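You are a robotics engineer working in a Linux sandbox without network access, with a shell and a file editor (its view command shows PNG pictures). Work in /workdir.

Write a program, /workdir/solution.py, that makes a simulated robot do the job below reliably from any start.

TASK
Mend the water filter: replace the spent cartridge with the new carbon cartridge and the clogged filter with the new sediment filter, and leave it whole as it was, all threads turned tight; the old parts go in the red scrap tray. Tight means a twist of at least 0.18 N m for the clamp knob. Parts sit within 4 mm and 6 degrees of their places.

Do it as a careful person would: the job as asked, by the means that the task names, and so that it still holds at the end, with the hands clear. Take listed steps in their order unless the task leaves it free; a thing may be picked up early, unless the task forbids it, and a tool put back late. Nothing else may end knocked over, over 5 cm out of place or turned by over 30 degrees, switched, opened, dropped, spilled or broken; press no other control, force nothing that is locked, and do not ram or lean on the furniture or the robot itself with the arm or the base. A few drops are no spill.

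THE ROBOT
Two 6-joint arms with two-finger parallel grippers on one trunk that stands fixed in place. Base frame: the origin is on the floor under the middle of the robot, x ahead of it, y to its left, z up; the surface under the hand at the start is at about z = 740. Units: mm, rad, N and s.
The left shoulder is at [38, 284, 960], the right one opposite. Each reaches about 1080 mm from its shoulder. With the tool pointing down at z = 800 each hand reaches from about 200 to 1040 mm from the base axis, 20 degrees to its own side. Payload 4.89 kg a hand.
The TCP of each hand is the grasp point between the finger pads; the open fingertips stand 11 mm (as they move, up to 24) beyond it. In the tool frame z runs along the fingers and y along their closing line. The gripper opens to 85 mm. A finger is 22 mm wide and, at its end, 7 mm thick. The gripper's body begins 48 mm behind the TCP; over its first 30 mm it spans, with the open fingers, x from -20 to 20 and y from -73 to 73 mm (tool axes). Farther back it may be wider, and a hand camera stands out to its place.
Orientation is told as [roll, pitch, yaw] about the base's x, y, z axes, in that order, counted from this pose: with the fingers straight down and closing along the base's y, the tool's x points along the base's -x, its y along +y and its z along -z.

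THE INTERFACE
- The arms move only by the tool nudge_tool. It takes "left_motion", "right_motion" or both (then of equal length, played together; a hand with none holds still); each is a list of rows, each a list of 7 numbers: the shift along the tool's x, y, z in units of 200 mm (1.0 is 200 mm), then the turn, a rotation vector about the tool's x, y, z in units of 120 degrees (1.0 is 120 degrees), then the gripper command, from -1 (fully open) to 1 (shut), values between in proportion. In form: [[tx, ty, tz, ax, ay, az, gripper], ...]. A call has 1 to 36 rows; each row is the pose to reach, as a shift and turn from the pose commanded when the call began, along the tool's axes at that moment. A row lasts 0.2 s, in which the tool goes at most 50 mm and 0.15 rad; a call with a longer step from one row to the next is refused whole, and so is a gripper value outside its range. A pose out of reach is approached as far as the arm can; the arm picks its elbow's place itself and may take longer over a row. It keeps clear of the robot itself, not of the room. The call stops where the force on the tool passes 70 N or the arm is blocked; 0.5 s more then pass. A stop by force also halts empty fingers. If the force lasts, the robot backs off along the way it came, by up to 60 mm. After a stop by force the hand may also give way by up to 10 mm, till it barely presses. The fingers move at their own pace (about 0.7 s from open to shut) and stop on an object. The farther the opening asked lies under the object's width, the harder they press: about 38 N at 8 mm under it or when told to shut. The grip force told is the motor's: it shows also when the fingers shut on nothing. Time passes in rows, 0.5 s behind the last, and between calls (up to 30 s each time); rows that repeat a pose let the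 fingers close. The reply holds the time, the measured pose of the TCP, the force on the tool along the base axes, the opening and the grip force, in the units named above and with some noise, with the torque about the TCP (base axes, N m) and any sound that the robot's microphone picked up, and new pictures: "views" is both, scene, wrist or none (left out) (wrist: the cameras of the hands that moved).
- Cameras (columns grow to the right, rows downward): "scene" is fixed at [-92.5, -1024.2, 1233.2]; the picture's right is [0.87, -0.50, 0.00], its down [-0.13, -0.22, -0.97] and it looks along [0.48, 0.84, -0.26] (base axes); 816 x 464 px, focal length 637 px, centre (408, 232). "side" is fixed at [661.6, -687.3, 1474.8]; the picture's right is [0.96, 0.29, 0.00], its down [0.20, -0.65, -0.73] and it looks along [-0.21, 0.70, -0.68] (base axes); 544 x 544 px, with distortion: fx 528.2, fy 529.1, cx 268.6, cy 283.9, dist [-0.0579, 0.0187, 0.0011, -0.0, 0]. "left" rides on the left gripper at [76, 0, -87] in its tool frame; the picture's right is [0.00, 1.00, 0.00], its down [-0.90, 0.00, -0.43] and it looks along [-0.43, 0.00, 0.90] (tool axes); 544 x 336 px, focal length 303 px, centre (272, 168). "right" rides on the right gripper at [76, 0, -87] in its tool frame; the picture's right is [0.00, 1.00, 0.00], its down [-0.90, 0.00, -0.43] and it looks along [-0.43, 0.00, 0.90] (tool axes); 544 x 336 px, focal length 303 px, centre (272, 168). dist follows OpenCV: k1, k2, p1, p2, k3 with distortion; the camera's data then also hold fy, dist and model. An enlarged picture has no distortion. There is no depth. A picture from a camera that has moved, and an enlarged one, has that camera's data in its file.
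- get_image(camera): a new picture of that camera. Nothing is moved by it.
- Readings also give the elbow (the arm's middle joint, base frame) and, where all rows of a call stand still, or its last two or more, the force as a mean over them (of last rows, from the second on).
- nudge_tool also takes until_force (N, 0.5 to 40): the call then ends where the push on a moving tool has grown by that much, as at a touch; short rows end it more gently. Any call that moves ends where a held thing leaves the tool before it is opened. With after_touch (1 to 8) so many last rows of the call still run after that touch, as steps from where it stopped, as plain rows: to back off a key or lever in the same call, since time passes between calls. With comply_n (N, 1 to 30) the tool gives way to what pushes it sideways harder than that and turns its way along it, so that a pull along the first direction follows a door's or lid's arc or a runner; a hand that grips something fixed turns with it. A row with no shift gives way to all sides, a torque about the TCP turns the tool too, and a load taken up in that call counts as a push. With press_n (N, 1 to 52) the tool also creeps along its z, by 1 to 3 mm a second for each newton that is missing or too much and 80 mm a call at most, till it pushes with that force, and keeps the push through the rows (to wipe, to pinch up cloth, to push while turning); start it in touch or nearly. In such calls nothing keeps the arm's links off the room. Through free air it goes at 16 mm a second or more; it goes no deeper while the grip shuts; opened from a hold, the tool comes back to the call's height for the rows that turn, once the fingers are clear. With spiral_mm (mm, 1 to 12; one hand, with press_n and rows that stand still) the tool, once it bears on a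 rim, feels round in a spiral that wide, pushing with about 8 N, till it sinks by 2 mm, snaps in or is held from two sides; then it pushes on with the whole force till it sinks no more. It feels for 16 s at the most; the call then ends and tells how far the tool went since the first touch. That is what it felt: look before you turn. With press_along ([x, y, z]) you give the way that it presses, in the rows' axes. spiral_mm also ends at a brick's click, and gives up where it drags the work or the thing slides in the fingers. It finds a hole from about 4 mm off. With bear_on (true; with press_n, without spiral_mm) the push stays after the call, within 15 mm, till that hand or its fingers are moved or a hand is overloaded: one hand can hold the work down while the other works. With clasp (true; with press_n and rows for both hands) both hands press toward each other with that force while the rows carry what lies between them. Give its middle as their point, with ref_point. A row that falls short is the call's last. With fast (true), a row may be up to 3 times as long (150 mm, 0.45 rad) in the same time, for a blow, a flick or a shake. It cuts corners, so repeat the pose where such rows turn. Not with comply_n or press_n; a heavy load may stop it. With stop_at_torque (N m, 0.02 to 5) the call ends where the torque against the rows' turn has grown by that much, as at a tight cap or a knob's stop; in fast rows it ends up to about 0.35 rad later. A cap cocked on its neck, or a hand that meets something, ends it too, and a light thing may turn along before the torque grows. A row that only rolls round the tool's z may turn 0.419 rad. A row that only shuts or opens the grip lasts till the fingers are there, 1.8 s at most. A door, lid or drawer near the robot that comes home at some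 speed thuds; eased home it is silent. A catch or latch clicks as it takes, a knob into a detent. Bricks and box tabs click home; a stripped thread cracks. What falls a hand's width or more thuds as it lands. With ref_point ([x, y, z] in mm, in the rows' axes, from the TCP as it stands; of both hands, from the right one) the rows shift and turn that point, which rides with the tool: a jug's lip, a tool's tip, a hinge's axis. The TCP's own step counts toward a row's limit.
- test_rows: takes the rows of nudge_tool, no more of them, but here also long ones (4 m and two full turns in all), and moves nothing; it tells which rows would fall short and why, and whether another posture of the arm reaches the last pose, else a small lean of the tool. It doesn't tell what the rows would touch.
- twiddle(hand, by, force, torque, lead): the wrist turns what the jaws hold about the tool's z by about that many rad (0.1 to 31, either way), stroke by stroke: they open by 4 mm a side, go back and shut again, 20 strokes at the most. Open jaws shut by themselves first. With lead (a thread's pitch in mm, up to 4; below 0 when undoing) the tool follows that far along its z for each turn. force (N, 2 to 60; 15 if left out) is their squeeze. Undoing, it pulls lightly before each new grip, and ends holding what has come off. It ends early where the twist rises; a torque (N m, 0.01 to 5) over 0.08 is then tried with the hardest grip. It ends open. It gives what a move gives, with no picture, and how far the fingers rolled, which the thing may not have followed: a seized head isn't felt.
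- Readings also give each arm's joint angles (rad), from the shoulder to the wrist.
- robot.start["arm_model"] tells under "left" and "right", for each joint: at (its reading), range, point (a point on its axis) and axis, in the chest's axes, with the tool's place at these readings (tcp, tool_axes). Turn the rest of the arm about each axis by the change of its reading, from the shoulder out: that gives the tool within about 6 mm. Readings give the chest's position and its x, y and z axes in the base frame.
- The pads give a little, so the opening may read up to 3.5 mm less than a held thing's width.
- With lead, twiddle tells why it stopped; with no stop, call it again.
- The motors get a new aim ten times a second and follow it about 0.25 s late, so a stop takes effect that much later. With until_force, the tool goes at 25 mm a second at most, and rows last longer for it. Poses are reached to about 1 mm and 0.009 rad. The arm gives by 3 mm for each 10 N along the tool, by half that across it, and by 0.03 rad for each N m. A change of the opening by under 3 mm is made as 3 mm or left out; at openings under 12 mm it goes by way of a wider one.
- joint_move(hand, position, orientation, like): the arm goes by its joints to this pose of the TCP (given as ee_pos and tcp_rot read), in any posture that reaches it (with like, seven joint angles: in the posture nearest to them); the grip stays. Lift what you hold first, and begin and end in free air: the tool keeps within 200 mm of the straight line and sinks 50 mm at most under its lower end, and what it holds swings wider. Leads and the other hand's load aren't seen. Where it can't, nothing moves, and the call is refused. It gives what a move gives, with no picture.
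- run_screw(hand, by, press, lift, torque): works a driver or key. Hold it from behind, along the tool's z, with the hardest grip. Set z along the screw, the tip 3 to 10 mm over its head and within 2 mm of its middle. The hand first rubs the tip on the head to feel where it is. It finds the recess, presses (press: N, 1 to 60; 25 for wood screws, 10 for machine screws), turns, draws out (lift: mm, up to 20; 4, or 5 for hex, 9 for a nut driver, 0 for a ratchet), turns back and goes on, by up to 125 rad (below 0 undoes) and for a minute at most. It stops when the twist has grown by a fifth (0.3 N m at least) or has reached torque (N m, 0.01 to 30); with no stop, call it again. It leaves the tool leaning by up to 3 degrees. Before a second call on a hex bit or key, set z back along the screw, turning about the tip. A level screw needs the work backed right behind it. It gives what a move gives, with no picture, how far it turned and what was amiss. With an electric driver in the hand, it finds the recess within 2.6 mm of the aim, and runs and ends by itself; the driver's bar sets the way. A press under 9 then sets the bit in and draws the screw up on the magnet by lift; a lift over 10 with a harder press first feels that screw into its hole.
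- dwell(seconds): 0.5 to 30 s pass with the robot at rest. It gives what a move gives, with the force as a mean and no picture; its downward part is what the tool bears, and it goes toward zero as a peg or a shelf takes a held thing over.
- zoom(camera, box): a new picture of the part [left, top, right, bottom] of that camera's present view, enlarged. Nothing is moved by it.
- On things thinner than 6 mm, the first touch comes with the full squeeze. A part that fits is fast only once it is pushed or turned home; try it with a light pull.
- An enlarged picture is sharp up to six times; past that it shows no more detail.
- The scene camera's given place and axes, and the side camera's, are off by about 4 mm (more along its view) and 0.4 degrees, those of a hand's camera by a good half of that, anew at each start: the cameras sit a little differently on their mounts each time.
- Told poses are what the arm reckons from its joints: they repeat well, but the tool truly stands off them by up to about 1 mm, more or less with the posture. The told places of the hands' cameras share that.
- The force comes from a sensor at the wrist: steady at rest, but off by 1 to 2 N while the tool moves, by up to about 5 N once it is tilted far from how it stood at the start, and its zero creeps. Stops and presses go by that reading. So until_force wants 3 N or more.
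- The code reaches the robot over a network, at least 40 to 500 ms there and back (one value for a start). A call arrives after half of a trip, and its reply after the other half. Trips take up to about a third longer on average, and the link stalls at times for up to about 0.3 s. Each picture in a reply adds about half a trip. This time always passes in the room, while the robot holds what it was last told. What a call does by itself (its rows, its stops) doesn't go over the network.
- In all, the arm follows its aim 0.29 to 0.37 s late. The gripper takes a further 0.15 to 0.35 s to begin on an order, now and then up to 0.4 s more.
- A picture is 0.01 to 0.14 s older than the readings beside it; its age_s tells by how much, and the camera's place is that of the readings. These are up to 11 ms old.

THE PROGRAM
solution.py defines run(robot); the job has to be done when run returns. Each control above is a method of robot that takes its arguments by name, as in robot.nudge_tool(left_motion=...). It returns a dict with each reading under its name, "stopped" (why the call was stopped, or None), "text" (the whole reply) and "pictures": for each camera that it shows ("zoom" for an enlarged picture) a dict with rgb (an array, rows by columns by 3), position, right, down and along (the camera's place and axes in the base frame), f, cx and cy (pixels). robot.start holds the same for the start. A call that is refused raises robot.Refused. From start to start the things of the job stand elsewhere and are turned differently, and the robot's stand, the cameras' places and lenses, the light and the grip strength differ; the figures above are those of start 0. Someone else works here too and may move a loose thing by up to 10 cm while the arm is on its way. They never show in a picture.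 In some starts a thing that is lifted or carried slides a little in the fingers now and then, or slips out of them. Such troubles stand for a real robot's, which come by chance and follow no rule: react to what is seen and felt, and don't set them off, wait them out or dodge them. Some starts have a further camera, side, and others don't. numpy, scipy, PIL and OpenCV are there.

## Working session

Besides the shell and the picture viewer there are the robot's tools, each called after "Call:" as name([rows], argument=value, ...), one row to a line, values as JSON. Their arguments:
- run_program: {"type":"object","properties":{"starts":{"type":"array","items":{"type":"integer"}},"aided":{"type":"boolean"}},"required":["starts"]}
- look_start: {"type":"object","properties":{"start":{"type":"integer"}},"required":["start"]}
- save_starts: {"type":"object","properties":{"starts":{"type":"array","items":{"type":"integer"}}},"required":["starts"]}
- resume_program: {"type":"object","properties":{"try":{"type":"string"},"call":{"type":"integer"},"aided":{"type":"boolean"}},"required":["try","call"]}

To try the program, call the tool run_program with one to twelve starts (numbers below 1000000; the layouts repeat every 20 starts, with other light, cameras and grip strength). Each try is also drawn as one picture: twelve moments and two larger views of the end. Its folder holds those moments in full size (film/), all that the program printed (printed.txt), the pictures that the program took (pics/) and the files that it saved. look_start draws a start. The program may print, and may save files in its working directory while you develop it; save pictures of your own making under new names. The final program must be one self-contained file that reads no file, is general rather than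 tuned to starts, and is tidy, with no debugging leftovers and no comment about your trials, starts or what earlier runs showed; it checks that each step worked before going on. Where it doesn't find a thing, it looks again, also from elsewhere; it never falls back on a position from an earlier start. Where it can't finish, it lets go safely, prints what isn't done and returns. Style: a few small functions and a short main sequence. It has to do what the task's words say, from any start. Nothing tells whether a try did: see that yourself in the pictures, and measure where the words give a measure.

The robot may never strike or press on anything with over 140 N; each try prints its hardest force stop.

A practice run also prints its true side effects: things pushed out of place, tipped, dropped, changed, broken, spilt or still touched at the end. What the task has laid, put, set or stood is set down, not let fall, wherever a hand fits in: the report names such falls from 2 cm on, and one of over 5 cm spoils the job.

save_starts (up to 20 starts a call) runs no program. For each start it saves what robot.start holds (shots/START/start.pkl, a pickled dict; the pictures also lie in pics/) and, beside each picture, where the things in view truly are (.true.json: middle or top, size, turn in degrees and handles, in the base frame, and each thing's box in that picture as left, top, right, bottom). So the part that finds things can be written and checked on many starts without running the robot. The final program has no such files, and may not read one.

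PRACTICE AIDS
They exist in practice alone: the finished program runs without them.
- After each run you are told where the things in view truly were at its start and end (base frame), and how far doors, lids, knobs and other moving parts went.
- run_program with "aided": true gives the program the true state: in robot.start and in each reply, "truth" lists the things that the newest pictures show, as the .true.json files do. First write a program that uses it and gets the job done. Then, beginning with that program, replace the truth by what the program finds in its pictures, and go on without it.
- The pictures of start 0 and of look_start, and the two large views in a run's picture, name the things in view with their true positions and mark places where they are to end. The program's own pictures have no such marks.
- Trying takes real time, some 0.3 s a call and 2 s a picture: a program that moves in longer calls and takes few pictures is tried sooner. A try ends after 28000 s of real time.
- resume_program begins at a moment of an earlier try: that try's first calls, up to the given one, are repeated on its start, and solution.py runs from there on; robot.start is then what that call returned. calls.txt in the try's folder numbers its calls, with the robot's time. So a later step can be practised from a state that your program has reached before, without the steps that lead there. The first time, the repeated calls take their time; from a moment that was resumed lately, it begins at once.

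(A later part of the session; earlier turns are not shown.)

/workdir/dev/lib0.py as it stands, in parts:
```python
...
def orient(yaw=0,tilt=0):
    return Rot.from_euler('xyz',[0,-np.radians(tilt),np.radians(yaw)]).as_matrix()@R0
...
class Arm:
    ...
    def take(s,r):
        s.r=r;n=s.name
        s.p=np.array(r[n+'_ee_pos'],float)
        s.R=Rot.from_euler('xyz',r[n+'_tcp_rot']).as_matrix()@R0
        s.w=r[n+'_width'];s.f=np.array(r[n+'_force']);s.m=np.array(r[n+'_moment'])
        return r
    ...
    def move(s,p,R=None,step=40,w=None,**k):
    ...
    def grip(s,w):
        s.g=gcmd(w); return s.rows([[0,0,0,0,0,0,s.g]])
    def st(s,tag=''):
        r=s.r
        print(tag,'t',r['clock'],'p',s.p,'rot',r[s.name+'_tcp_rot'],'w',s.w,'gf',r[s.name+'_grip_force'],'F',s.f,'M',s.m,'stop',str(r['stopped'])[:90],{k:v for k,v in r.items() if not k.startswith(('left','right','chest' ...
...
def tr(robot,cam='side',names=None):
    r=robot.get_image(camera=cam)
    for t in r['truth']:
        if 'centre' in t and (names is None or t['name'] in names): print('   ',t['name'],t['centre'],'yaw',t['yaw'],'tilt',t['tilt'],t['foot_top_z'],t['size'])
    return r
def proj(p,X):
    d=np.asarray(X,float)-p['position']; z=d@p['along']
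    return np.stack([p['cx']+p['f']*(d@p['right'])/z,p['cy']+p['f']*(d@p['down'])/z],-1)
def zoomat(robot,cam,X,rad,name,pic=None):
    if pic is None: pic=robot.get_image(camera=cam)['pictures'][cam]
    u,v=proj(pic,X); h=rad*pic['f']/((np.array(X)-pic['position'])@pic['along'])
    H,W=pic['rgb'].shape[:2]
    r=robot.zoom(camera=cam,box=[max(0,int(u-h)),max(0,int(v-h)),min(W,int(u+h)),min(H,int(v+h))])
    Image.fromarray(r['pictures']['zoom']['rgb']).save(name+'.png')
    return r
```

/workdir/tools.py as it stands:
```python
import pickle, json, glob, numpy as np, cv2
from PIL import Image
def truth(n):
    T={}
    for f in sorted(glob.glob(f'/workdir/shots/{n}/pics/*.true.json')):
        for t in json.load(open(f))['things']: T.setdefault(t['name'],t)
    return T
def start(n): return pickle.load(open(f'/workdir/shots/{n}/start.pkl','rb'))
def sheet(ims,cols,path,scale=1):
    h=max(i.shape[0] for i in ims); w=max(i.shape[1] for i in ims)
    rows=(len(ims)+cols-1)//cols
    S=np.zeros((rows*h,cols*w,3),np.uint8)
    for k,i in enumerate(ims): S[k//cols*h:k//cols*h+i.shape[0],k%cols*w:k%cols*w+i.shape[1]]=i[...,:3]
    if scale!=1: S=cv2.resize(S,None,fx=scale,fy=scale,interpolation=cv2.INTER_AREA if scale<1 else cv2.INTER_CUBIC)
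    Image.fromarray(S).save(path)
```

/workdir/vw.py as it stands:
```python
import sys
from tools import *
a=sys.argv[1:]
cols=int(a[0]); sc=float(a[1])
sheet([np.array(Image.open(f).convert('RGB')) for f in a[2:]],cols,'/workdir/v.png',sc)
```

View /workdir/v.png

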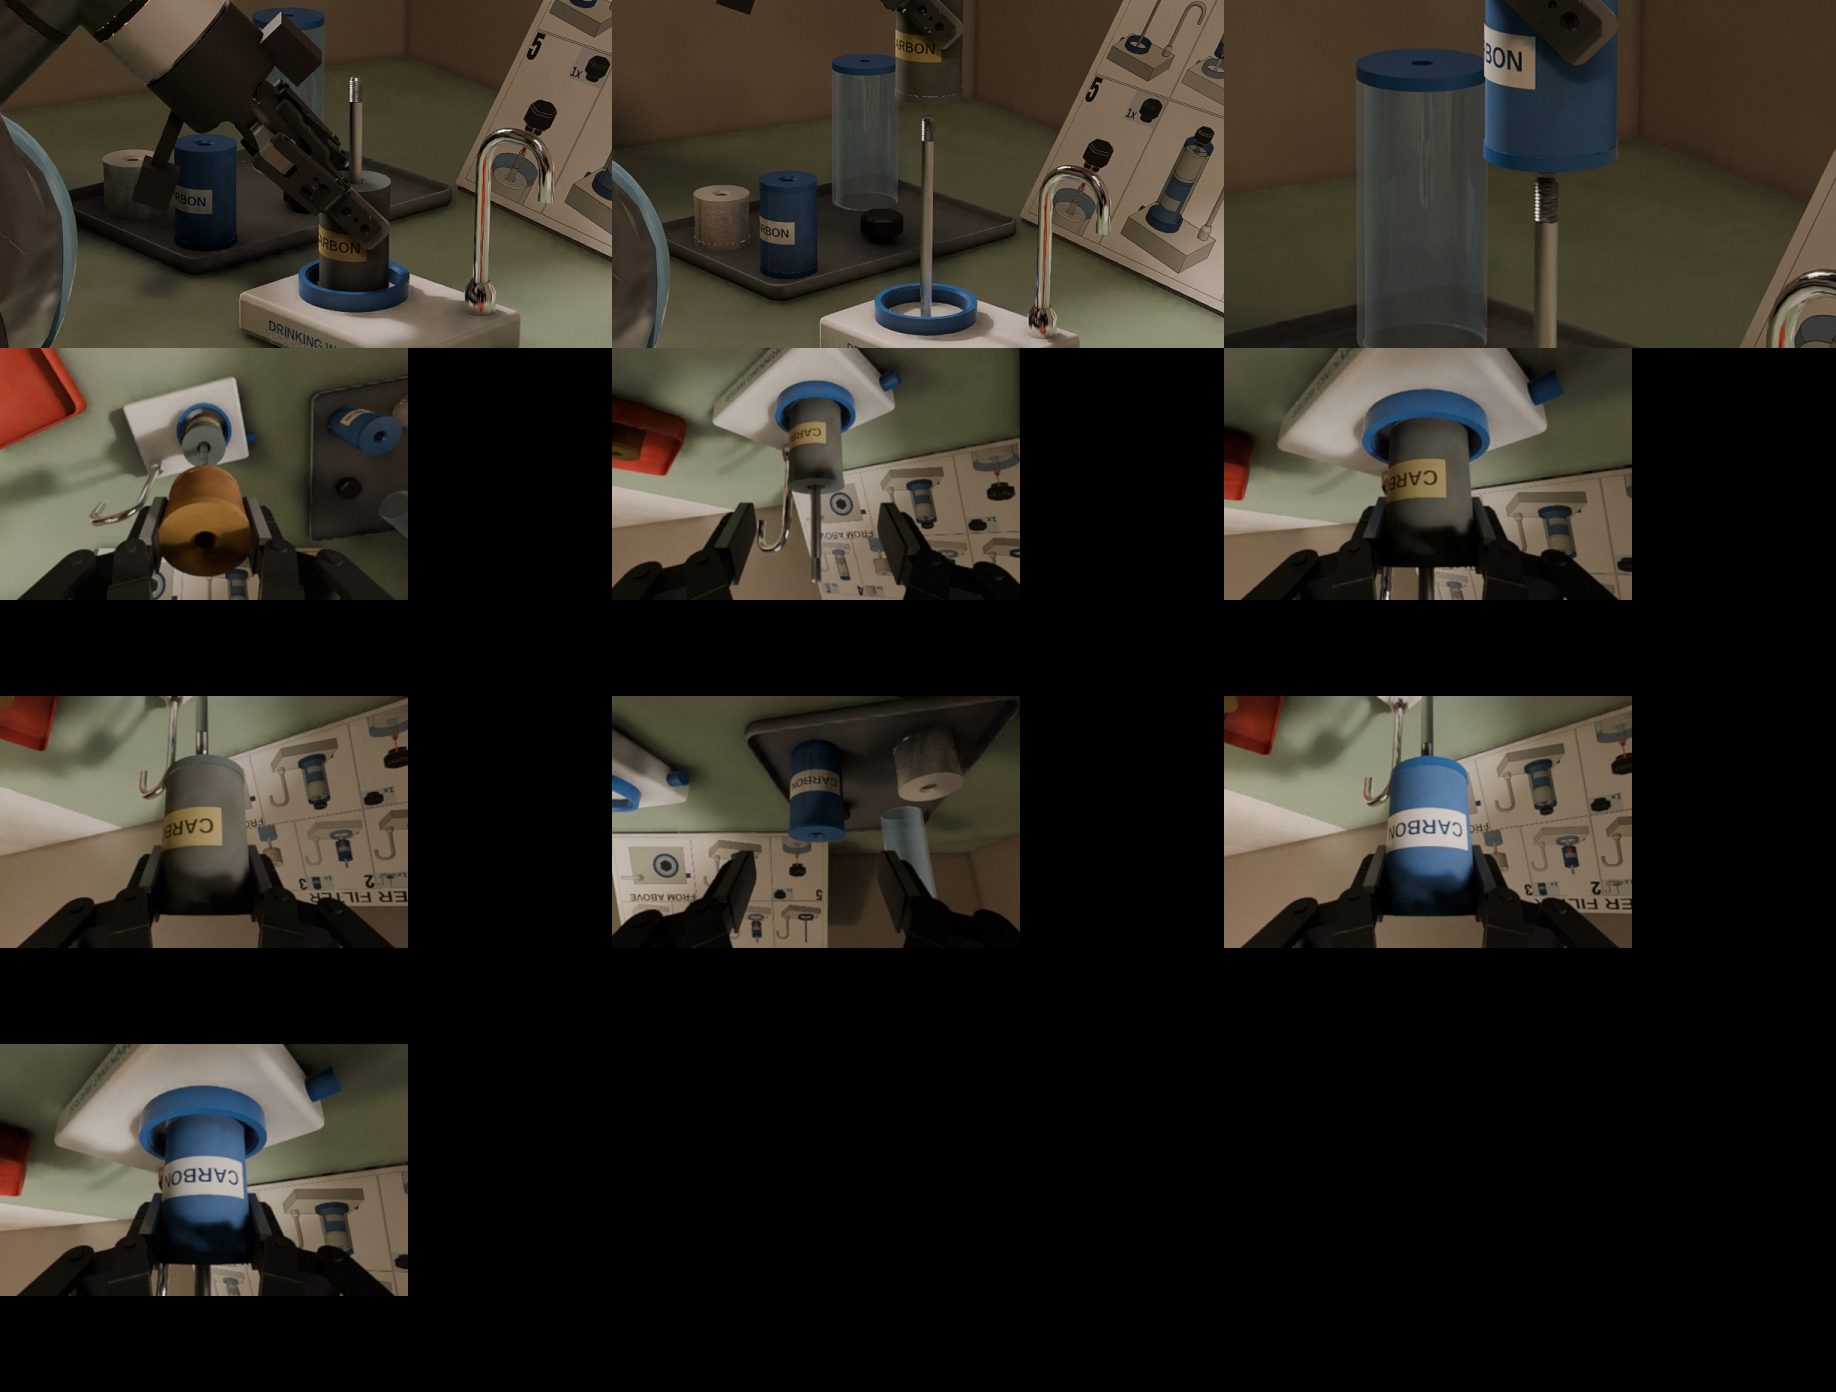

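```bash
cd /workdir; cat > dev/e5.py <<'E'
def run(robot):
    L=Arm(robot,'left')
    c=np.array([553,24,915.])
    sc=robot.get_image(camera='scene')['pictures']['scene']
    L.grip(70); L.move(L.p-80*L.R[:,2]); L.move([500,100,1000]);L.move([533,313,1000],orient(0))
    L.move([533,313,780]);L.move([533,313,780]);L.grip(30);L.move([533,313,980]);L.move([553,24,980]);L.move([553,24,958]);L.st('above')
    robot.get_image(camera='left')
    L.move([553,24,870],until_force=5); L.st('down'); L.grip(70); L.move([553,24,1000])
    L.move([690,350,1000],w=85);L.move([690,350,864]);L.move([690,350,864]);L.grip(45);L.move([690,350,1050]);L.move([553,24,1050]);L.move([553,24,1042]);L.st('above')
    robot.get_image(camera='left')
    L.move([553,24,880],until_force=5); L.st('down'); L.grip(85); L.move([553,24,1000]);tr(robot,'left',['clear housing'])
    L.move([649,250,1000],w=55);L.move([649,250,772]);L.move([649,250,772]);L.grip(20);L.st('knob');L.move([649,250,960]);L.move([553,24,960]);L.move([553,24,946]);L.st('above')
    robot.get_image(camera='left')
    L.move([553,24,920],until_force=4); L.st('down');tr(robot,'left',['clamp knob'])
    for i in range(8):
        r=L.take(robot.twiddle(hand='left',by=12.56,force=30,lead=1.25,torque=0.3)); L.st('tw')
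        rr=tr(robot,'scene',['clamp knob','water filter'])
        if r['stopped']: print(r['text'][-400:]);break
E
cat dev/lib0.py dev/e5.py > solution.py
```

```text
(no output)
```

Call:
resume_program(try="runs/006_start0", call=88, aided=true)

```text
start 0: the program ran to its end; ended at 623 s after 45 calls; force stops 0; side effects: none; picture: runs/007_start0/film.png
truly, at the start (base frame, mm): water filter middle [560.0, -8.0, 827.0], turned -76.0 degrees; carbon cartridge middle [549.0, 224.0, 781.0], turned -80.0 degrees; sediment filter middle [533.0, 313.0, 765.0], turned -80.0 degrees; clear housing middle [553.0, 24.0, 834.0], turned -76.0 degrees; clamp knob middle [553.0, 24.0, 909.0], turned -76.0 degrees; spent cartridge middle [553.0, 24.0, 807.0], turned -76.0 degrees; clogged filter middle [553.0, 24.0, 866.0], turned -76.0 degrees; filter scrap top [490.0, -242.0, 744.0], turned -68.0 degrees; red scrap tray middle [490.0, -242.0, 755.0], turned -68.0 degrees; grey tray middle [620.0, 283.0, 747.0], turned -80.0 degrees
truly, at the end (base frame, mm): water filter middle [560.0, -8.0, 827.0], turned -76.0 degrees; carbon cartridge middle [553.0, 25.0, 807.0], turned -107.0 degrees; sediment filter middle [554.0, 25.0, 866.0], turned -80.0 degrees; clear housing middle [552.0, 23.0, 834.0], turned -78.0 degrees; clamp knob middle [553.0, 24.0, 909.0], turned 94.0 degrees; spent cartridge middle [501.0, -275.0, 781.0], turned -105.0 degrees; clogged filter middle [491.0, -205.0, 765.0], turned -75.0 degrees; filter scrap top [490.0, -242.0, 744.0], turned -68.0 degrees; grey tray middle [620.0, 283.0, 747.0], turned -80.0 degrees; red scrap tray middle [490.0, -242.0, 755.0], turned -68.0 degrees; leaflet middle [880.0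, 35.0, 873.0], turned -90.0 degrees
hanged by as much as was asked; the c {}
    clear housing [552.0, 23.0, 834.0] yaw -78.0 tilt 0 [770.0, 898.0] [58.0, 58.0, 128.0]
knob t 419.4 p [648.4 250.1 771.9] rot [0.0, 0.003, -0.002] w 30.8 gf 35.8 F [0.6 0.  0.2] M [0.   0.09 0.  ] stop None {}
above t 424.6 p [552.8  24.5 946.3] rot [-0.002, 0.003, -0.002] w 30.8 gf 36.2 F [0.3 0.  0.2] M [0.   0.05 0.  ] stop None {}
down t 426.1 p [552.4  24.2 939.9] rot [-0.002, 0.005, -0.002] w 30.8 gf 36.0 F [ 0.3 -0.6 -0.1] M [ 0.05  0.08 -0.01] stop stopped in row 1 (left hand): the force on the tool changed by as much as was asked; the c {}
    clamp knob [553.0, 24.0, 924.0] yaw -60.0 tilt 1 [912.0, 936.0] [36.0, 31.0, 23.0]
tw t 471.5 p [552.2  23.  938.9] rot [-0.009, 0.004, -3.133] w 46.0 gf 0.1 F [0.6 0.  0. ] M [0.02 0.09 0.  ] stop None {'fingers rolled': 12.566, 'strokes': 5}
    water filter [560.0, -8.0, 827.0] yaw -76.0 tilt 0 [740.0, 914.0] [199.0, 110.0, 174.0]
    clamp knob [553.0, 24.0, 915.0] yaw -59.0 tilt 0 [904.0, 927.0] [36.0, 31.0, 23.0]
tw t 528.2 p [551.6  23.9 937.2] rot [0.005, 0.004, -3.119] w 47.2 gf 0.0 F [0.5 0.  0.1] M [0.01 0.08 0.  ] stop None {'fingers rolled': 12.566, 'strokes': 5}
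    water filter [560.0, -8.0, 827.0] yaw -76.0 tilt 0 [740.0, 914.0] [199.0, 110.0, 174.0]
    clamp knob [553.0, 24.0, 913.0] yaw -59.0 tilt 0 [901.0, 924.0] [36.0, 31.0, 23.0]
tw t 585.0 p [552.5  23.2 936.4] rot [0.002, 0.005, -3.105] w 47.2 gf 0.1 F [ 0.2 -0.3  0.3] M [ 0.05  0.03 -0.01] stop None {'fingers rolled': 12.566, 'strokes': 5}
    water filter [560.0, -8.0, 827.0] yaw -76.0 tilt 0 [740.0, 914.0] [199.0, 110.0, 174.0]
    clamp knob [553.0, 24.0, 910.0] yaw -58.0 tilt 0 [899.0, 922.0] [36.0, 31.0, 23.0]
tw t 622.8 p [552.6  23.3 936.4] rot [-0.005, -0.009, -0.44] w 46.0 gf 0.0 F [0.4 0.4 0.7] M [-0.05  0.05 -0.01] stop the twist at the wrist rose to the torque asked for {'fingers rolled': 3.508, 'strokes': 4}
    water filter [560.0, -8.0, 827.0] yaw -76.0 tilt 0 [740.0, 914.0] [199.0, 110.0, 174.0]
    clamp knob [553.0, 24.0, 909.0] yaw 94.0 tilt 0 [898.0, 921.0] [36.0, 31.0, 23.0]
force: [0.41, -0.77, -0.29]
right_moment: [0.11, 0.01, 0.0]
right_width: 85.0
right_grip_force: 0.1
right_joint angles: [-0.637, -0.34, 0.0, 1.833, 1.492, 1.573, -0.639]
right_elbow: [-50.0, -330.1, 1361.1]
chest position: [-0.1, -0.0, 960.1]
chest axes: [[1.0, 0.0, 0.0], [0.0, 1.0, 0.0], [0.0, 0.0, 1.0]]
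fingers rolled: 3.508
strokes: 4
stopped: the twist at the wrist rose to the torque asked for
```

```bash
cd /workdir
cat > dev/e6.py <<'E'
K={}
def upd(robot,tag,cam='scene',held=None,L=None):
    r=robot.get_image(camera=cam)
    for t in r['truth']:
        if 'centre' not in t: continue
        n=t['name'];o=K.get(n)
        if o is not None and n!=held and (np.abs(np.array(o['centre'])-t['centre']).max()>2.5 or abs(o['yaw']-t['yaw'])>4) and not o.get('held'):
            print('!! MOVED',tag,n,o['centre'],o['yaw'],'->',t['centre'],t['yaw'],t['tilt'],'t',r.get('clock'))
        K[n]=t
        if n==held:
            t['held']=1
            print('  ',tag,n,'rel',np.round(np.array(t['centre'])-L.p,0),'tilt',t['tilt'],'w',L.w)
    return r
def C(n): return np.array(K[n]['centre'],float)
class Lost(Exception): pass
def chk(L,r,tag):
    if r['stopped'] and 'as much as was asked' not in r['stopped']: print('!! STOP',tag,r['stopped'],r['text'][-300:],L.p,L.w)
    if L.w<20: raise Lost(tag)
def pick(robot,L,n,dz,R,wopen,wshut):
    for i in range(3):
        P=C(n)+[0,0,dz]; A=P-70*R[:,2]
        L.move([L.p[0],L.p[1],max(L.p[2],980)]);L.move([A[0],A[1],L.p[2]],R,w=wopen);L.move(A)
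        upd(robot,'pre '+n,'left')
        if np.abs(C(n)+[0,0,dz]-P).max()<3: break
    L.move(P,step=20);L.move(P);L.grip(wshut); upd(robot,'grip','left',n,L)
def carry(robot,L,n,P,R,zc):
    for tag,p,RR,st in(('lift',[L.p[0],L.p[1],zc],L.R,15),('across',[P[0],P[1],zc],R,40),('lower',P,R,30)):
        r=L.move(p,RR,step=st)
        try: chk(L,r,tag+n)
        finally: upd(robot,tag,'left',n,L)
def put(robot,L,n,z,wopen):
    r=L.move([L.p[0],L.p[1],z],until_force=5); chk(L,r,'put'); upd(robot,'put z=%.0f'%L.p[2],'left',n,L)
    L.grip(wopen); L.move(L.p-60*L.R[:,2]); upd(robot,'released')
def loc(n,x,y):
    a=np.radians(K[n]['yaw']); return C(n)[:2]+[x*np.cos(a)-y*np.sin(a),x*np.sin(a)+y*np.cos(a)]
def run(robot):
    try: job(robot)
    except Lost as e:
        print('!! LOST',e); robot.dwell(seconds=3); tr(robot,'scene'); tr(robot,'left')
def job(robot):
    L=Arm(robot,'left');Q=Arm(robot,'right')
    for t in robot.start['truth']:K[t['name']]=t
    Q.move([420,-520,1150]); L.move([560,250,1100]); upd(robot,'0','left');upd(robot,'0')
    yaw=(K['clamp knob']['yaw']+30)%60-30
    pick(robot,L,'clamp knob',16,orient(yaw),55,20)
    for i in range(4):
        r=L.take(robot.twiddle(hand='left',by=-31,force=30,lead=-1.25))
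        if r['stopped']: print(r['stopped'],L.w,r['clock']);break
    V=orient(0); ax=C('clear housing')[:2]
    L.move(L.p+[0,0,30]); L.move(L.p,V)
    carry(robot,L,'clamp knob',[*loc('grey tray',45,20),790],V,980); put(robot,L,'clamp knob',760,55)
    pick(robot,L,'clear housing',56,V,85,45)
    carry(robot,L,'clear housing',[*loc('grey tray',-40,70),880],V,1050); put(robot,L,'clear housing',850,85)
    pick(robot,L,'clogged filter',14,V,70,30)
    carry(robot,L,'clogged filter',[*loc('red scrap tray',40,0),795],V,980); put(robot,L,'clogged filter',760,70)
    pick(robot,L,'spent cartridge',23,orient(-30,45),70,30)
    carry(robot,L,'spent cartridge',[*loc('red scrap tray',-35,0),820],orient(-60,45),990); put(robot,L,'spent cartridge',790,70)
    for n,dz,R1,R2,wo,ws,h,zs in(('carbon cartridge',23,orient(0,45),orient(-30,45),70,30,60,770),('sediment filter',14,V,V,70,30,35,845),('clear housing',56,V,V,85,45,120,770),('clamp knob',16,V,V,55,20,27,898)):
        pick(robot,L,n,dz,R1,wo,ws)
        carry(robot,L,n,[*ax,914+h+8],R2,max(914+h+15,1000))
        L.move(L.p+[*(ax-C(n)[:2]),0])
        put(robot,L,n,zs+h-10,wo)
    L.move([*ax,931])
    for i in range(8):
        r=L.take(robot.twiddle(hand='left',by=18,force=30,lead=1.25,torque=0.3))
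        if r['stopped']: print(r['stopped'],r['clock']);break
    L.move([*ax,1050]);upd(robot,'end')
E
cat dev/lib0.py dev/e6.py > solution.py
```

```text
(no output)
```

Call:
run_program(starts=[1,2,3,4], aided=true)

```text
start 1: the program ran to its end; ended at 433 s after 173 calls; force stops 0; side effects: none; picture: runs/008_start1/film.png
truly, at the start (base frame, mm): water filter middle [598.0, -40.0, 827.0], turned -134.0 degrees; carbon cartridge middle [567.0, 223.0, 781.0], turned -115.0 degrees; sediment filter middle [605.0, 304.0, 765.0], turned -115.0 degrees; clear housing middle [621.0, -16.0, 834.0], turned -134.0 degrees; clamp knob middle [621.0, -16.0, 909.0], turned -134.0 degrees; spent cartridge middle [621.0, -16.0, 807.0], turned -134.0 degrees; clogged filter middle [621.0, -16.0, 866.0], turned -134.0 degrees; filter scrap top [572.0, -288.0, 744.0], turned -57.0 degrees; red scrap tray middle [572.0, -288.0, 755.0], turned -57.0 degrees; grey tray middle [658.0, 230.0, 747.0], turned -115.0 degrees
truly, at the end (base frame, mm): water filter middle [571.0, 24.0, 827.0], turned -166.0 degrees; carbon cartridge middle [648.0, -135.0, 762.0], turned 175.0 degrees; sediment filter middle [795.0, -182.0, 763.0], turned 148.0 degrees; clear housing middle [623.0, -68.0, 769.0], turned -79.0 degrees; clamp knob middle [619.0, -24.0, 781.0], turned -101.0 degrees; spent cartridge middle [552.0, -259.0, 781.0], turned 159.0 degrees; clogged filter middle [593.0, -322.0, 765.0], turned -135.0 degrees; filter scrap top [572.0, -289.0, 744.0], turned -57.0 degrees; leaflet middle [932.0, -14.0, 873.0], turned -91.0 degrees; grey tray middle [658.0, 229.0, 747.0], turned -115.0 degrees; red scrap tray middle [572.0, -289.0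, 755.0], turned -57.0 degrees
34.0 -> [604.0, 32.0, 807.0] -169.0 0 t None
   grip spent cartridge rel [ -0.   0. -22.] tilt 0 w 45.1
   lift spent cartridge rel [ -1.   1. -22.] tilt 0 w 45.1
   across spent cartridge rel [  0.   1. -22.] tilt 1 w 45.1
!! MOVED lower water filter [572.0, 28.0, 827.0] -169.0 -> [573.0, 22.0, 830.0] -169.0 4 t None
   lower spent cartridge rel [ -0.   1. -22.] tilt 0 w 45.1
!! MOVED put z=804 water filter [573.0, 22.0, 830.0] -169.0 -> [574.0, 19.0, 831.0] -169.0 5 t None
   put z=804 spent cartridge rel [ -0.   1. -22.] tilt 0 w 45.1
!! MOVED released water filter [574.0, 19.0, 831.0] -169.0 -> [571.0, 24.0, 827.0] -166.0 0 t None
   grip carbon cartridge rel [ -0.   0. -22.] tilt 0 w 45.6
   lift carbon cartridge rel [ -1.  -0. -23.] tilt 0 w 45.6
   across carbon cartridge rel [ -0.   0. -23.] tilt 0 w 45.6
   lower carbon cartridge rel [ -1.  -0. -22.] tilt 0 w 45.6
   put z=894 carbon cartridge rel [ -0.   1. -22.] tilt 0 w 45.6
   grip sediment filter rel [  0.   0. -14.] tilt 0 w 45.6
   lift sediment filter rel [ -0.   0. -14.] tilt 0 w 45.6
   across sediment filter rel [  0.  -0. -14.] tilt 0 w 45.6
   lower sediment filter rel [ -0.  -0. -14.] tilt 0 w 45.6
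   put z=870 sediment filter rel [ -0.  -0. -14.] tilt 0 w 45.6
!! MOVED released carbon cartridge [637.0, -95.0, 763.0] -165.0 -> [638.0, -98.0, 762.0] -164.0 90 t None
   grip clear housing rel [ -0.   0. -56.] tilt 0 w 57.9
   lift clear housing rel [  1.  -0. -56.] tilt 0 w 57.9
   across clear housing rel [  0.   0. -55.] tilt 0 w 57.9
   lower clear housing rel [  1.  -0. -56.] tilt 0 w 57.9
!! MOVED put z=927 carbon cartridge [638.0, -98.0, 762.0] -164.0 -> [638.0, -107.0, 762.0] -164.0 90 t None
!! MOVED put z=927 sediment filter [631.0, -35.0, 785.0] -136.0 -> [632.0, -38.0, 781.0] -140.0 43 t None
   put z=927 clear housing rel [  2.  -0. -55.] tilt 3 w 57.9
!! MOVED released carbon cartridge [638.0, -107.0, 762.0] -164.0 -> [648.0, -135.0, 762.0] 175.0 90 t None
!! MOVED released sediment filter [632.0, -38.0, 781.0] -140.0 -> [795.0, -182.0, 763.0] 148.0 90 t None
   grip clamp knob rel [  0.  -0. -15.] tilt 1 w 30.7
   lift clamp knob rel [ -0.  -0. -16.] tilt 1 w 30.7
   across clamp knob rel [  0.   0. -15.] tilt 1 w 30.7
   lower clamp knob rel [ -0.  -1. -16.] tilt 1 w 30.7
   put z=915 clamp knob rel [  0.  -0. -15.] tilt 1 w 30.7
!! MOVED released clear housing [622.0, -65.0, 769.0] -79.0 -> [623.0, -68.0, 769.0] -79.0 90 t None
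the jaws are shut, and hold nothing 430.9

start 2: the program ran to its end; ended at 574 s after 171 calls; force stops 0; side effects: none; picture: runs/008_start2/film.png
truly, at the start (base frame, mm): water filter middle [445.0, 45.0, 827.0], turned -93.0 degrees; carbon cartridge middle [547.0, 251.0, 781.0], turned -93.0 degrees; sediment filter middle [552.0, 340.0, 765.0], turned -93.0 degrees; clear housing middle [447.0, 77.0, 834.0], turned -93.0 degrees; clamp knob middle [447.0, 77.0, 909.0], turned -93.0 degrees; spent cartridge middle [447.0, 77.0, 807.0], turned -93.0 degrees; clogged filter middle [447.0, 77.0, 866.0], turned -93.0 degrees; filter scrap top [488.0, -256.0, 744.0], turned -111.0 degrees; red scrap tray middle [488.0, -256.0, 755.0], turned -111.0 degrees; grey tray middle [629.0, 291.0, 747.0], turned -93.0 degrees
truly, at the end (base frame, mm): water filter middle [445.0, 45.0, 827.0], turned -93.0 degrees; carbon cartridge middle [447.0, 77.0, 807.0], turned -124.0 degrees; sediment filter middle [447.0, 77.0, 866.0], turned -93.0 degrees; clear housing middle [447.0, 77.0, 834.0], turned -94.0 degrees; clamp knob middle [447.0, 77.0, 909.0], turned -149.0 degrees; spent cartridge middle [502.0, -238.0, 781.0], turned -126.0 degrees; clogged filter middle [473.0, -299.0, 765.0], turned -93.0 degrees; filter scrap top [487.0, -261.0, 744.0], turned -111.0 degrees; grey tray middle [629.0, 291.0, 747.0], turned -93.0 degrees
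el [  0.  -0. -22.] tilt 0 w 45.4
   across spent cartridge rel [  0.   0. -22.] tilt 0 w 45.4
!! STOP lowerspent cartridge stopped in row 6 (left hand): the arm was blocked (forearm on something outside); the commanded pose is now the measured one 793, -3.142]
the left forearm leant on something, up to 45 N
chest position: [-0.1, 0.1, 960.1]
chest axes: [[1.0, 0.0, 0.0], [0.0, 1.0, 0.0], [0.0, 0.0, 1.0]]
stops so far: 1
stopped in row 6 (left hand): the arm was blocked (forearm on something outside); the commanded pose is now the measured one [ 499.5 -231.6  887.3] 45.4
   lower spent cartridge rel [ -0.  -0. -21.] tilt 0 w 45.4
!! STOP put stopped in row 1 (left hand): the arm was blocked (forearm on something outside); the commanded pose is now the measured one  up to 77 N
chest position: [-0.1, 0.1, 960.1]
chest axes: [[1.0, 0.0, 0.0], [0.0, 1.0, 0.0], [0.0, 0.0, 1.0]]
hardest press of base, trunk or arm so far: 75 N
stops so far: 2
stopped in row 1 (left hand): the arm was blocked (forearm on something outside); the commanded pose is now the measured one [ 502.8 -238.   889.1] 45.4
   put z=889 spent cartridge rel [  0.  -1. -22.] tilt 1 w 45.4
   grip carbon cartridge rel [ -1.   0. -23.] tilt 0 w 45.4
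   lift carbon cartridge rel [ -1.  -0. -23.] tilt 0 w 45.4
   across carbon cartridge rel [ -1.   1. -22.] tilt 0 w 45.4
   lower carbon cartridge rel [ -1.   1. -22.] tilt 0 w 45.4
   put z=830 carbon cartridge rel [ -1.  -0. -22.] tilt 0 w 45.4
   grip sediment filter rel [  0.  -0. -14.] tilt 0 w 46.1
   lift sediment filter rel [  1.   0. -14.] tilt 0 w 46.1
   across sediment filter rel [ -0.   0. -14.] tilt 0 w 46.1
   lower sediment filter rel [  0.  -1. -14.] tilt 0 w 46.1
   put z=880 sediment filter rel [ -0.  -0. -14.] tilt 0 w 46.1
   grip clear housing rel [  0.   0. -56.] tilt 0 w 57.9
   lift clear housing rel [  0.  -0. -56.] tilt 0 w 57.9
   across clear housing rel [ -0.  -1. -55.] tilt 0 w 57.9
   lower clear housing rel [ -0.   0. -55.] tilt 0 w 57.9
   put z=890 clear housing rel [ -0.   0. -56.] tilt 0 w 57.9
   grip clamp knob rel [ -0.  -0. -14.] tilt 1 w 30.7
   lift clamp knob rel [ -1.   0. -15.] tilt 1 w 30.7
   across clamp knob rel [ -1.  -0. -15.] tilt 1 w 30.7
   lower clamp knob rel [ -1.  -0. -15.] tilt 1 w 30.7
   put z=932 clamp knob rel [ -1.  -1. -14.] tilt 0 w 30.7
the twist at the wrist rose to the torque asked for 572.3
!! MOVED end clamp knob [447.0, 77.0, 917.0] -120.0 -> [447.0, 77.0, 909.0] -149.0 0 t None

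start 3: the program ran to its end; ended at 558 s after 171 calls; force stops 0; side effects: none; picture: runs/008_start3/film.png
truly, at the start (base frame, mm): water filter middle [576.0, -30.0, 827.0], turned -79.0 degrees; carbon cartridge middle [538.0, 224.0, 781.0], turned -101.0 degrees; sediment filter middle [554.0, 312.0, 765.0], turned -101.0 degrees; clear housing middle [569.0, 2.0, 834.0], turned -79.0 degrees; clamp knob middle [569.0, 2.0, 909.0], turned -79.0 degrees; spent cartridge middle [569.0, 2.0, 807.0], turned -79.0 degrees; clogged filter middle [569.0, 2.0, 866.0], turned -79.0 degrees; filter scrap top [581.0, -267.0, 744.0], turned -75.0 degrees; grey tray middle [625.0, 253.0, 747.0], turned -101.0 degrees; red scrap tray middle [581.0, -267.0, 755.0], turned -75.0 degrees; leaflet middle [878.0, -116.0, 873.0], turned -90.0 degrees
truly, at the end (base frame, mm): water filter middle [575.0, -30.0, 827.0], turned -79.0 degrees; carbon cartridge middle [568.0, 1.0, 807.0], turned -130.0 degrees; sediment filter middle [569.0, 3.0, 866.0], turned -101.0 degrees; clear housing middle [568.0, 1.0, 834.0], turned -79.0 degrees; clamp knob middle [569.0, 2.0, 909.0], turned -85.0 degrees; spent cartridge middle [573.0, -238.0, 781.0], turned -109.0 degrees; clogged filter middle [592.0, -311.0, 765.0], turned -78.0 degrees; filter scrap top [582.0, -272.0, 744.0], turned -75.0 degrees; leaflet middle [878.0, -116.0, 873.0], turned -90.0 degrees; grey tray middle [625.0, 253.0, 747.0], turned -101.0 degrees; red scrap tray middle [582.0, -272.0, 755.0], turned -75.0 degrees
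31.0
   across clamp knob rel [  1.   0. -15.] tilt 1 w 31.0
   lower clamp knob rel [  0.   1. -16.] tilt 1 w 31.0
   put z=771 clamp knob rel [  1.   0. -15.] tilt 1 w 31.0
   grip clear housing rel [ -0.  -0. -56.] tilt 0 w 56.9
   lift clear housing rel [  0.   0. -57.] tilt 0 w 56.9
   across clear housing rel [  0.   1. -56.] tilt 0 w 56.9
   lower clear housing rel [ -0.   0. -57.] tilt 0 w 56.9
   put z=865 clear housing rel [ -0.   0. -57.] tilt 0 w 56.9
   grip clogged filter rel [  1.  -0. -13.] tilt 0 w 44.6
   lift clogged filter rel [  0.  -0. -13.] tilt 0 w 44.6
   across clogged filter rel [  0.  -0. -14.] tilt 0 w 44.6
   lower clogged filter rel [  0.  -0. -14.] tilt 1 w 44.6
   put z=778 clogged filter rel [  0.  -0. -13.] tilt 0 w 44.6
!! MOVED released red scrap tray [581.0, -267.0, 755.0] -75.0 -> [582.0, -272.0, 755.0] -75.0 0 t None
   grip spent cartridge rel [ -1.   0. -23.] tilt 0 w 44.6
   lift spent cartridge rel [  0.   0. -22.] tilt 0 w 44.6
   across spent cartridge rel [  0.   0. -23.] tilt 0 w 44.6
   lower spent cartridge rel [ -0.   1. -22.] tilt 0 w 44.6
   put z=804 spent cartridge rel [ -0.   0. -22.] tilt 0 w 44.6
   grip carbon cartridge rel [  0.   0. -22.] tilt 1 w 44.6
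   lift carbon cartridge rel [  1.  -0. -23.] tilt 1 w 44.6
   across carbon cartridge rel [  0.   1. -23.] tilt 1 w 44.6
   lower carbon cartridge rel [  1.   0. -23.] tilt 0 w 44.6
   put z=830 carbon cartridge rel [  0.  -0. -22.] tilt 0 w 44.6
   grip sediment filter rel [  1.   1. -14.] tilt 0 w 45.4
   lift sediment filter rel [  1.  -0. -14.] tilt 0 w 45.4
   across sediment filter rel [  1.   0. -14.] tilt 0 w 45.4
   lower sediment filter rel [  1.   0. -15.] tilt 0 w 45.4
   put z=880 sediment filter rel [  1.  -0. -14.] tilt 0 w 45.4
   grip clear housing rel [  0.   0. -56.] tilt 0 w 56.9
   lift clear housing rel [ -0.   0. -56.] tilt 0 w 56.9
   across clear housing rel [  0.   0. -55.] tilt 0 w 56.9
   lower clear housing rel [  0.   0. -56.] tilt 0 w 56.9
   put z=890 clear housing rel [ -0.   0. -56.] tilt 0 w 56.9
   grip clamp knob rel [ -0.   0. -16.] tilt 0 w 31.0
   lift clamp knob rel [  0.  -0. -16.] tilt 0 w 31.0
   across clamp knob rel [ -0.  -0. -15.] tilt 0 w 31.0
   lower clamp knob rel [ -1.   1. -16.] tilt 0 w 31.0
   put z=933 clamp knob rel [ -0.   0. -16.] tilt 0 w 31.0
the twist at the wrist rose to the torque asked for 556.3
!! MOVED end clamp knob [569.0, 2.0, 917.0] -60.0 -> [569.0, 2.0, 909.0] -85.0 0 t None

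start 4: the program ran to its end; ended at 596 s after 171 calls; force stops 0; side effects: none; picture: runs/008_start4/film.png
truly, at the start (base frame, mm): water filter middle [561.0, -35.0, 827.0], turned -60.0 degrees; carbon cartridge middle [527.0, 196.0, 781.0], turned -85.0 degrees; sediment filter middle [519.0, 286.0, 765.0], turned -85.0 degrees; clear housing middle [545.0, -6.0, 834.0], turned -60.0 degrees; clamp knob middle [545.0, -6.0, 909.0], turned -60.0 degrees; spent cartridge middle [545.0, -6.0, 807.0], turned -60.0 degrees; clogged filter middle [545.0, -6.0, 866.0], turned -60.0 degrees; filter scrap top [561.0, -291.0, 744.0], turned -80.0 degrees; red scrap tray middle [561.0, -291.0, 755.0], turned -80.0 degrees; grey tray middle [603.0, 248.0, 747.0], turned -85.0 degrees
truly, at the end (base frame, mm): water filter middle [557.0, -34.0, 827.0], turned -64.0 degrees; carbon cartridge middle [543.0, -5.0, 807.0], turned -101.0 degrees; sediment filter middle [543.0, -5.0, 866.0], turned -72.0 degrees; clear housing middle [542.0, -5.0, 834.0], turned -66.0 degrees; clamp knob middle [543.0, -5.0, 909.0], turned -92.0 degrees; spent cartridge middle [560.0, -265.0, 781.0], turned -105.0 degrees; clogged filter middle [568.0, -337.0, 765.0], turned -61.0 degrees; filter scrap top [562.0, -297.0, 744.0], turned -81.0 degrees; grey tray middle [603.0, 248.0, 747.0], turned -85.0 degrees; leaflet middle [892.0, -22.0, 873.0], turned -101.0 degrees; red scrap tray middle [562.0, -297.0, 755.0], turned -81.0 degrees
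 rel [ -2.   1. -23.] tilt 1 w 45.1
   across spent cartridge rel [ -2.   4. -23.] tilt 2 w 44.0
!! STOP lowerspent cartridge stopped in row 6 (left hand): the arm was blocked (forearm on something outside); the commanded pose is now the measured one he left forearm leant on something, up to 34 N
chest position: [-0.2, 0.0, 960.1]
chest axes: [[1.0, 0.0, 0.0003], [0.0, 1.0, -0.0002], [-0.0003, 0.0002, 1.0]]
stops so far: 1
stopped in row 6 (left hand): the arm was blocked (forearm on something outside); the commanded pose is now the measured one [ 556.6 -262.2  855.9] 44.0
   lower spent cartridge rel [ -3.   3. -23.] tilt 2 w 44.0
!! STOP put stopped in row 1 (left hand): the arm was blocked (forearm on something outside); the commanded pose is now the measured one ition: [-0.6, 0.3, 959.9]
chest axes: [[1.0, -0.0001, 0.0009], [0.0001, 1.0, -0.0003], [-0.0009, 0.0003, 1.0]]
hardest press of base, trunk or arm so far: 78 N
stops so far: 2
stopped in row 1 (left hand): the arm was blocked (forearm on something outside); the commanded pose is now the measured one [ 559.3 -264.1  861.3] 44.0
   put z=861 spent cartridge rel [ -1.   3. -23.] tilt 3 w 44.0
   grip carbon cartridge rel [  1.   0. -22.] tilt 0 w 45.5
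   lift carbon cartridge rel [ -0.   0. -22.] tilt 1 w 44.8
   across carbon cartridge rel [  1.   0. -22.] tilt 1 w 44.8
   lower carbon cartridge rel [  0.   0. -22.] tilt 0 w 44.8
   put z=972 carbon cartridge rel [ -0.  -0. -22.] tilt 0 w 44.8
   grip sediment filter rel [  0.  -0. -15.] tilt 0 w 45.5
   lift sediment filter rel [  0.  -1. -15.] tilt 0 w 45.5
   across sediment filter rel [ -0.   0. -14.] tilt 0 w 45.1
   lower sediment filter rel [  1.  -0. -14.] tilt 0 w 45.1
   put z=946 sediment filter rel [ -0.  -0. -14.] tilt 0 w 45.1
   grip clear housing rel [  0.   0. -56.] tilt 0 w 57.7
   lift clear housing rel [ -0.  -0. -56.] tilt 0 w 57.7
   across clear housing rel [  0.  -0. -56.] tilt 0 w 57.7
   lower clear housing rel [  0.   0. -55.] tilt 0 w 57.7
   put z=910 clear housing rel [ -0.   0. -56.] tilt 0 w 57.7
   grip clamp knob rel [ -0.   0. -15.] tilt 2 w 30.7
   lift clamp knob rel [  0.  -0. -15.] tilt 2 w 30.7
   across clamp knob rel [ -0.  -0. -15.] tilt 2 w 30.7
   lower clamp knob rel [  1.  -0. -15.] tilt 1 w 30.7
   put z=940 clamp knob rel [  0.  -0. -15.] tilt 1 w 30.7
the twist at the wrist rose to the torque asked for 593.6
!! MOVED end clamp knob [543.0, -5.0, 917.0] -65.0 -> [543.0, -5.0, 909.0] -92.0 0 t None
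```

```bash
cd /workdir; grep -n '!!' runs/008_start1/printed.txt | head -8; grep -n '!! MOVED' runs/008_start4/printed.txt | head; ls runs/008_start2/film; grep -c . runs/008_start2/calls.txt; ls runs/008_start2/pics | grep scene.png | tr '\n' ' '
```

```text
17:!! MOVED pre spent cartridge water filter [598.0, -40.0, 827.0] -134.0 -> [572.0, 27.0, 827.0] -169.0 0 t None
18:!! MOVED pre spent cartridge spent cartridge [621.0, -16.0, 807.0] -134.0 -> [604.0, 32.0, 807.0] -169.0 0 t None
22:!! MOVED lower water filter [572.0, 28.0, 827.0] -169.0 -> [573.0, 22.0, 830.0] -169.0 4 t None
24:!! MOVED put z=804 water filter [573.0, 22.0, 830.0] -169.0 -> [574.0, 19.0, 831.0] -169.0 5 t None
26:!! MOVED released water filter [574.0, 19.0, 831.0] -169.0 -> [571.0, 24.0, 827.0] -166.0 0 t None
37:!! MOVED released carbon cartridge [637.0, -95.0, 763.0] -165.0 -> [638.0, -98.0, 762.0] -164.0 90 t None
42:!! MOVED put z=927 carbon cartridge [638.0, -98.0, 762.0] -164.0 -> [638.0, -107.0, 762.0] -164.0 90 t None
43:!! MOVED put z=927 sediment filter [631.0, -35.0, 785.0] -136.0 -> [632.0, -38.0, 781.0] -140.0 43 t None
17:!! MOVED released red scrap tray [561.0, -291.0, 755.0] -80.0 -> [562.0, -297.0, 755.0] -81.0 0 t None
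18:!! MOVED pre spent cartridge water filter [561.0, -35.0, 827.0] -60.0 -> [557.0, -34.0, 827.0] -63.0 0 t None
55:!! MOVED end clamp knob [543.0, -5.0, 917.0] -65.0 -> [543.0, -5.0, 909.0] -92.0 0 t None
00_0s.png
01_10s.png
02_214s.png
03_229s.png
04_249s.png
05_285s.png
06_309s.png
07_345s.png
08_372s.png
09_394s.png
10_572s.png
11_574s.png
171
000_scene.png 004_scene.png 033_scene.png 053_scene.png 073_scene.png 093_scene.png 114_scene.png 135_scene.png 156_scene.png 177_scene.png 186_scene.png 
```

View /workdir/runs/008_start2/film.png

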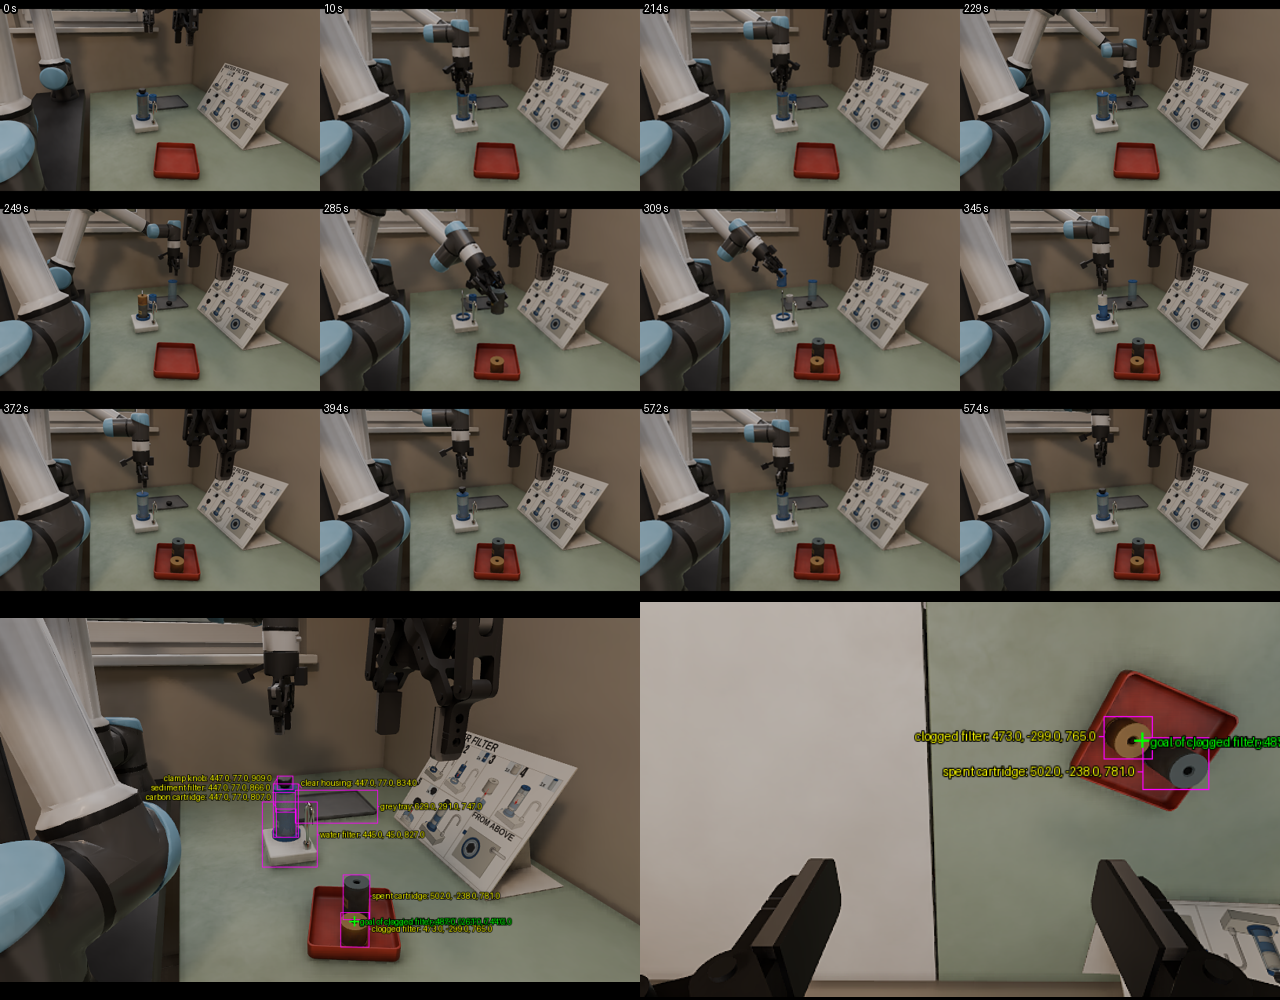

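```bash
cd /workdir
cat > dev/model.py <<'E'
def hand_spheres(width):
    y = width / 2
    half = [(0, y + 4, 12, 12), (0, y + 5, -6, 12), (0, y + 14, -25, 17), (0, y / 2 + 28, -48, 22), (0, 30, -68, 22)]
    return np.array(half + [(x, -y, z, r) for x, y, z, r in half] +
                    [(0, 0, -68, 20), (0, 0, -105, 40), (0, 0, -145, 42), (0, 0, -195, 42), (0, 0, -242, 45), (0, 0, -270, 42),
                     (82, 0, -98, 28), (55, 0, -105, 18), (-50, 0, -95, 28)], float)
def arm_spheres(side, p, R, width):
    base = np.array([60, 420 * side, 960.])
    w = p - 242 * R[:, 2]
    d = (w - base)[:2]
    a = np.arctan2(d[1], d[0]) + side * np.arcsin(134 / np.linalg.norm(d))
    ahead, out = np.array([np.cos(a), np.sin(a), 0]), side * np.array([-np.sin(a), np.cos(a), 0])
    axis = side * np.cross(R[:, 2], out); axis /= np.linalg.norm(axis)
    w1 = w - 100 * axis
    w0 = w1 + 127 * out
    u, v = (w0 - base) @ ahead, w0[2] - base[2]
    r = np.hypot(u, v)
    b = np.arctan2(v, u) + np.arccos(np.clip((425 ** 2 + r * r - 392 ** 2) / (850 * r), -1, 1))
    elbow = base + 425 * (np.cos(b) * ahead + [0, 0, np.sin(b)]) - 7 * out
    chain = [w + 0 * axis, w - 50 * axis, w1, w1 - 30 * axis, w1 + 60 * out, w0, w0 + 30 * out] + [w0 + (elbow - w0) * t for t in np.linspace(.12, 1, 8)]
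    H = hand_spheres(width)
    return np.vstack([np.c_[p + H[:, :3] @ R.T, H[:, 3]], np.c_[chain, np.full(len(chain), 45)]])
E
cat > dev/e7.py <<'E'
def draw(robot,L,Q,name,cam='scene'):
    p=robot.get_image(camera=cam)['pictures'][cam]
    if cam!='right': p=zoomat(robot,cam,L.p-120*L.R[:,2],230,'tmp',p)['pictures']['zoom']
    im=cv2.resize(p['rgb'],None,fx=1,fy=1); im=np.clip(im*1.8,0,255).astype(np.uint8)
    for A,sd in((L,1),):
        for s in arm_spheres(sd,A.p,A.R,A.w):
            z=(s[:3]-p['position'])@p['along']
            if z>50:
                u,v=proj(p,s[:3]); cv2.circle(im,(int(u),int(v)),int(s[3]*p['f']/z),(0,255,0),1)
        print(arm_spheres(sd,A.p,A.R,A.w)[-1],A.r['left_elbow'])
    Image.fromarray(im).save(name+'.png')
def run(robot):
    L=Arm(robot,'left');Q=Arm(robot,'right')
    Q.move([400,-560,1200])
    L.move([600,100,1000],orient(-30,45),w=70); draw(robot,L,Q,'a1'); draw(robot,L,Q,'a2','side')
    L.move([600,100,1000],orient(60,0),w=70); draw(robot,L,Q,'a3')
    L.move([600,-200,1000],orient(10,45),w=46); draw(robot,L,Q,'a4')
    print(arm_spheres(-1,Q.p,Q.R,85)[-1],Q.r['right_elbow'])
E
cat dev/lib0.py dev/model.py dev/e7.py > solution.py
```

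```text
(no output)
```

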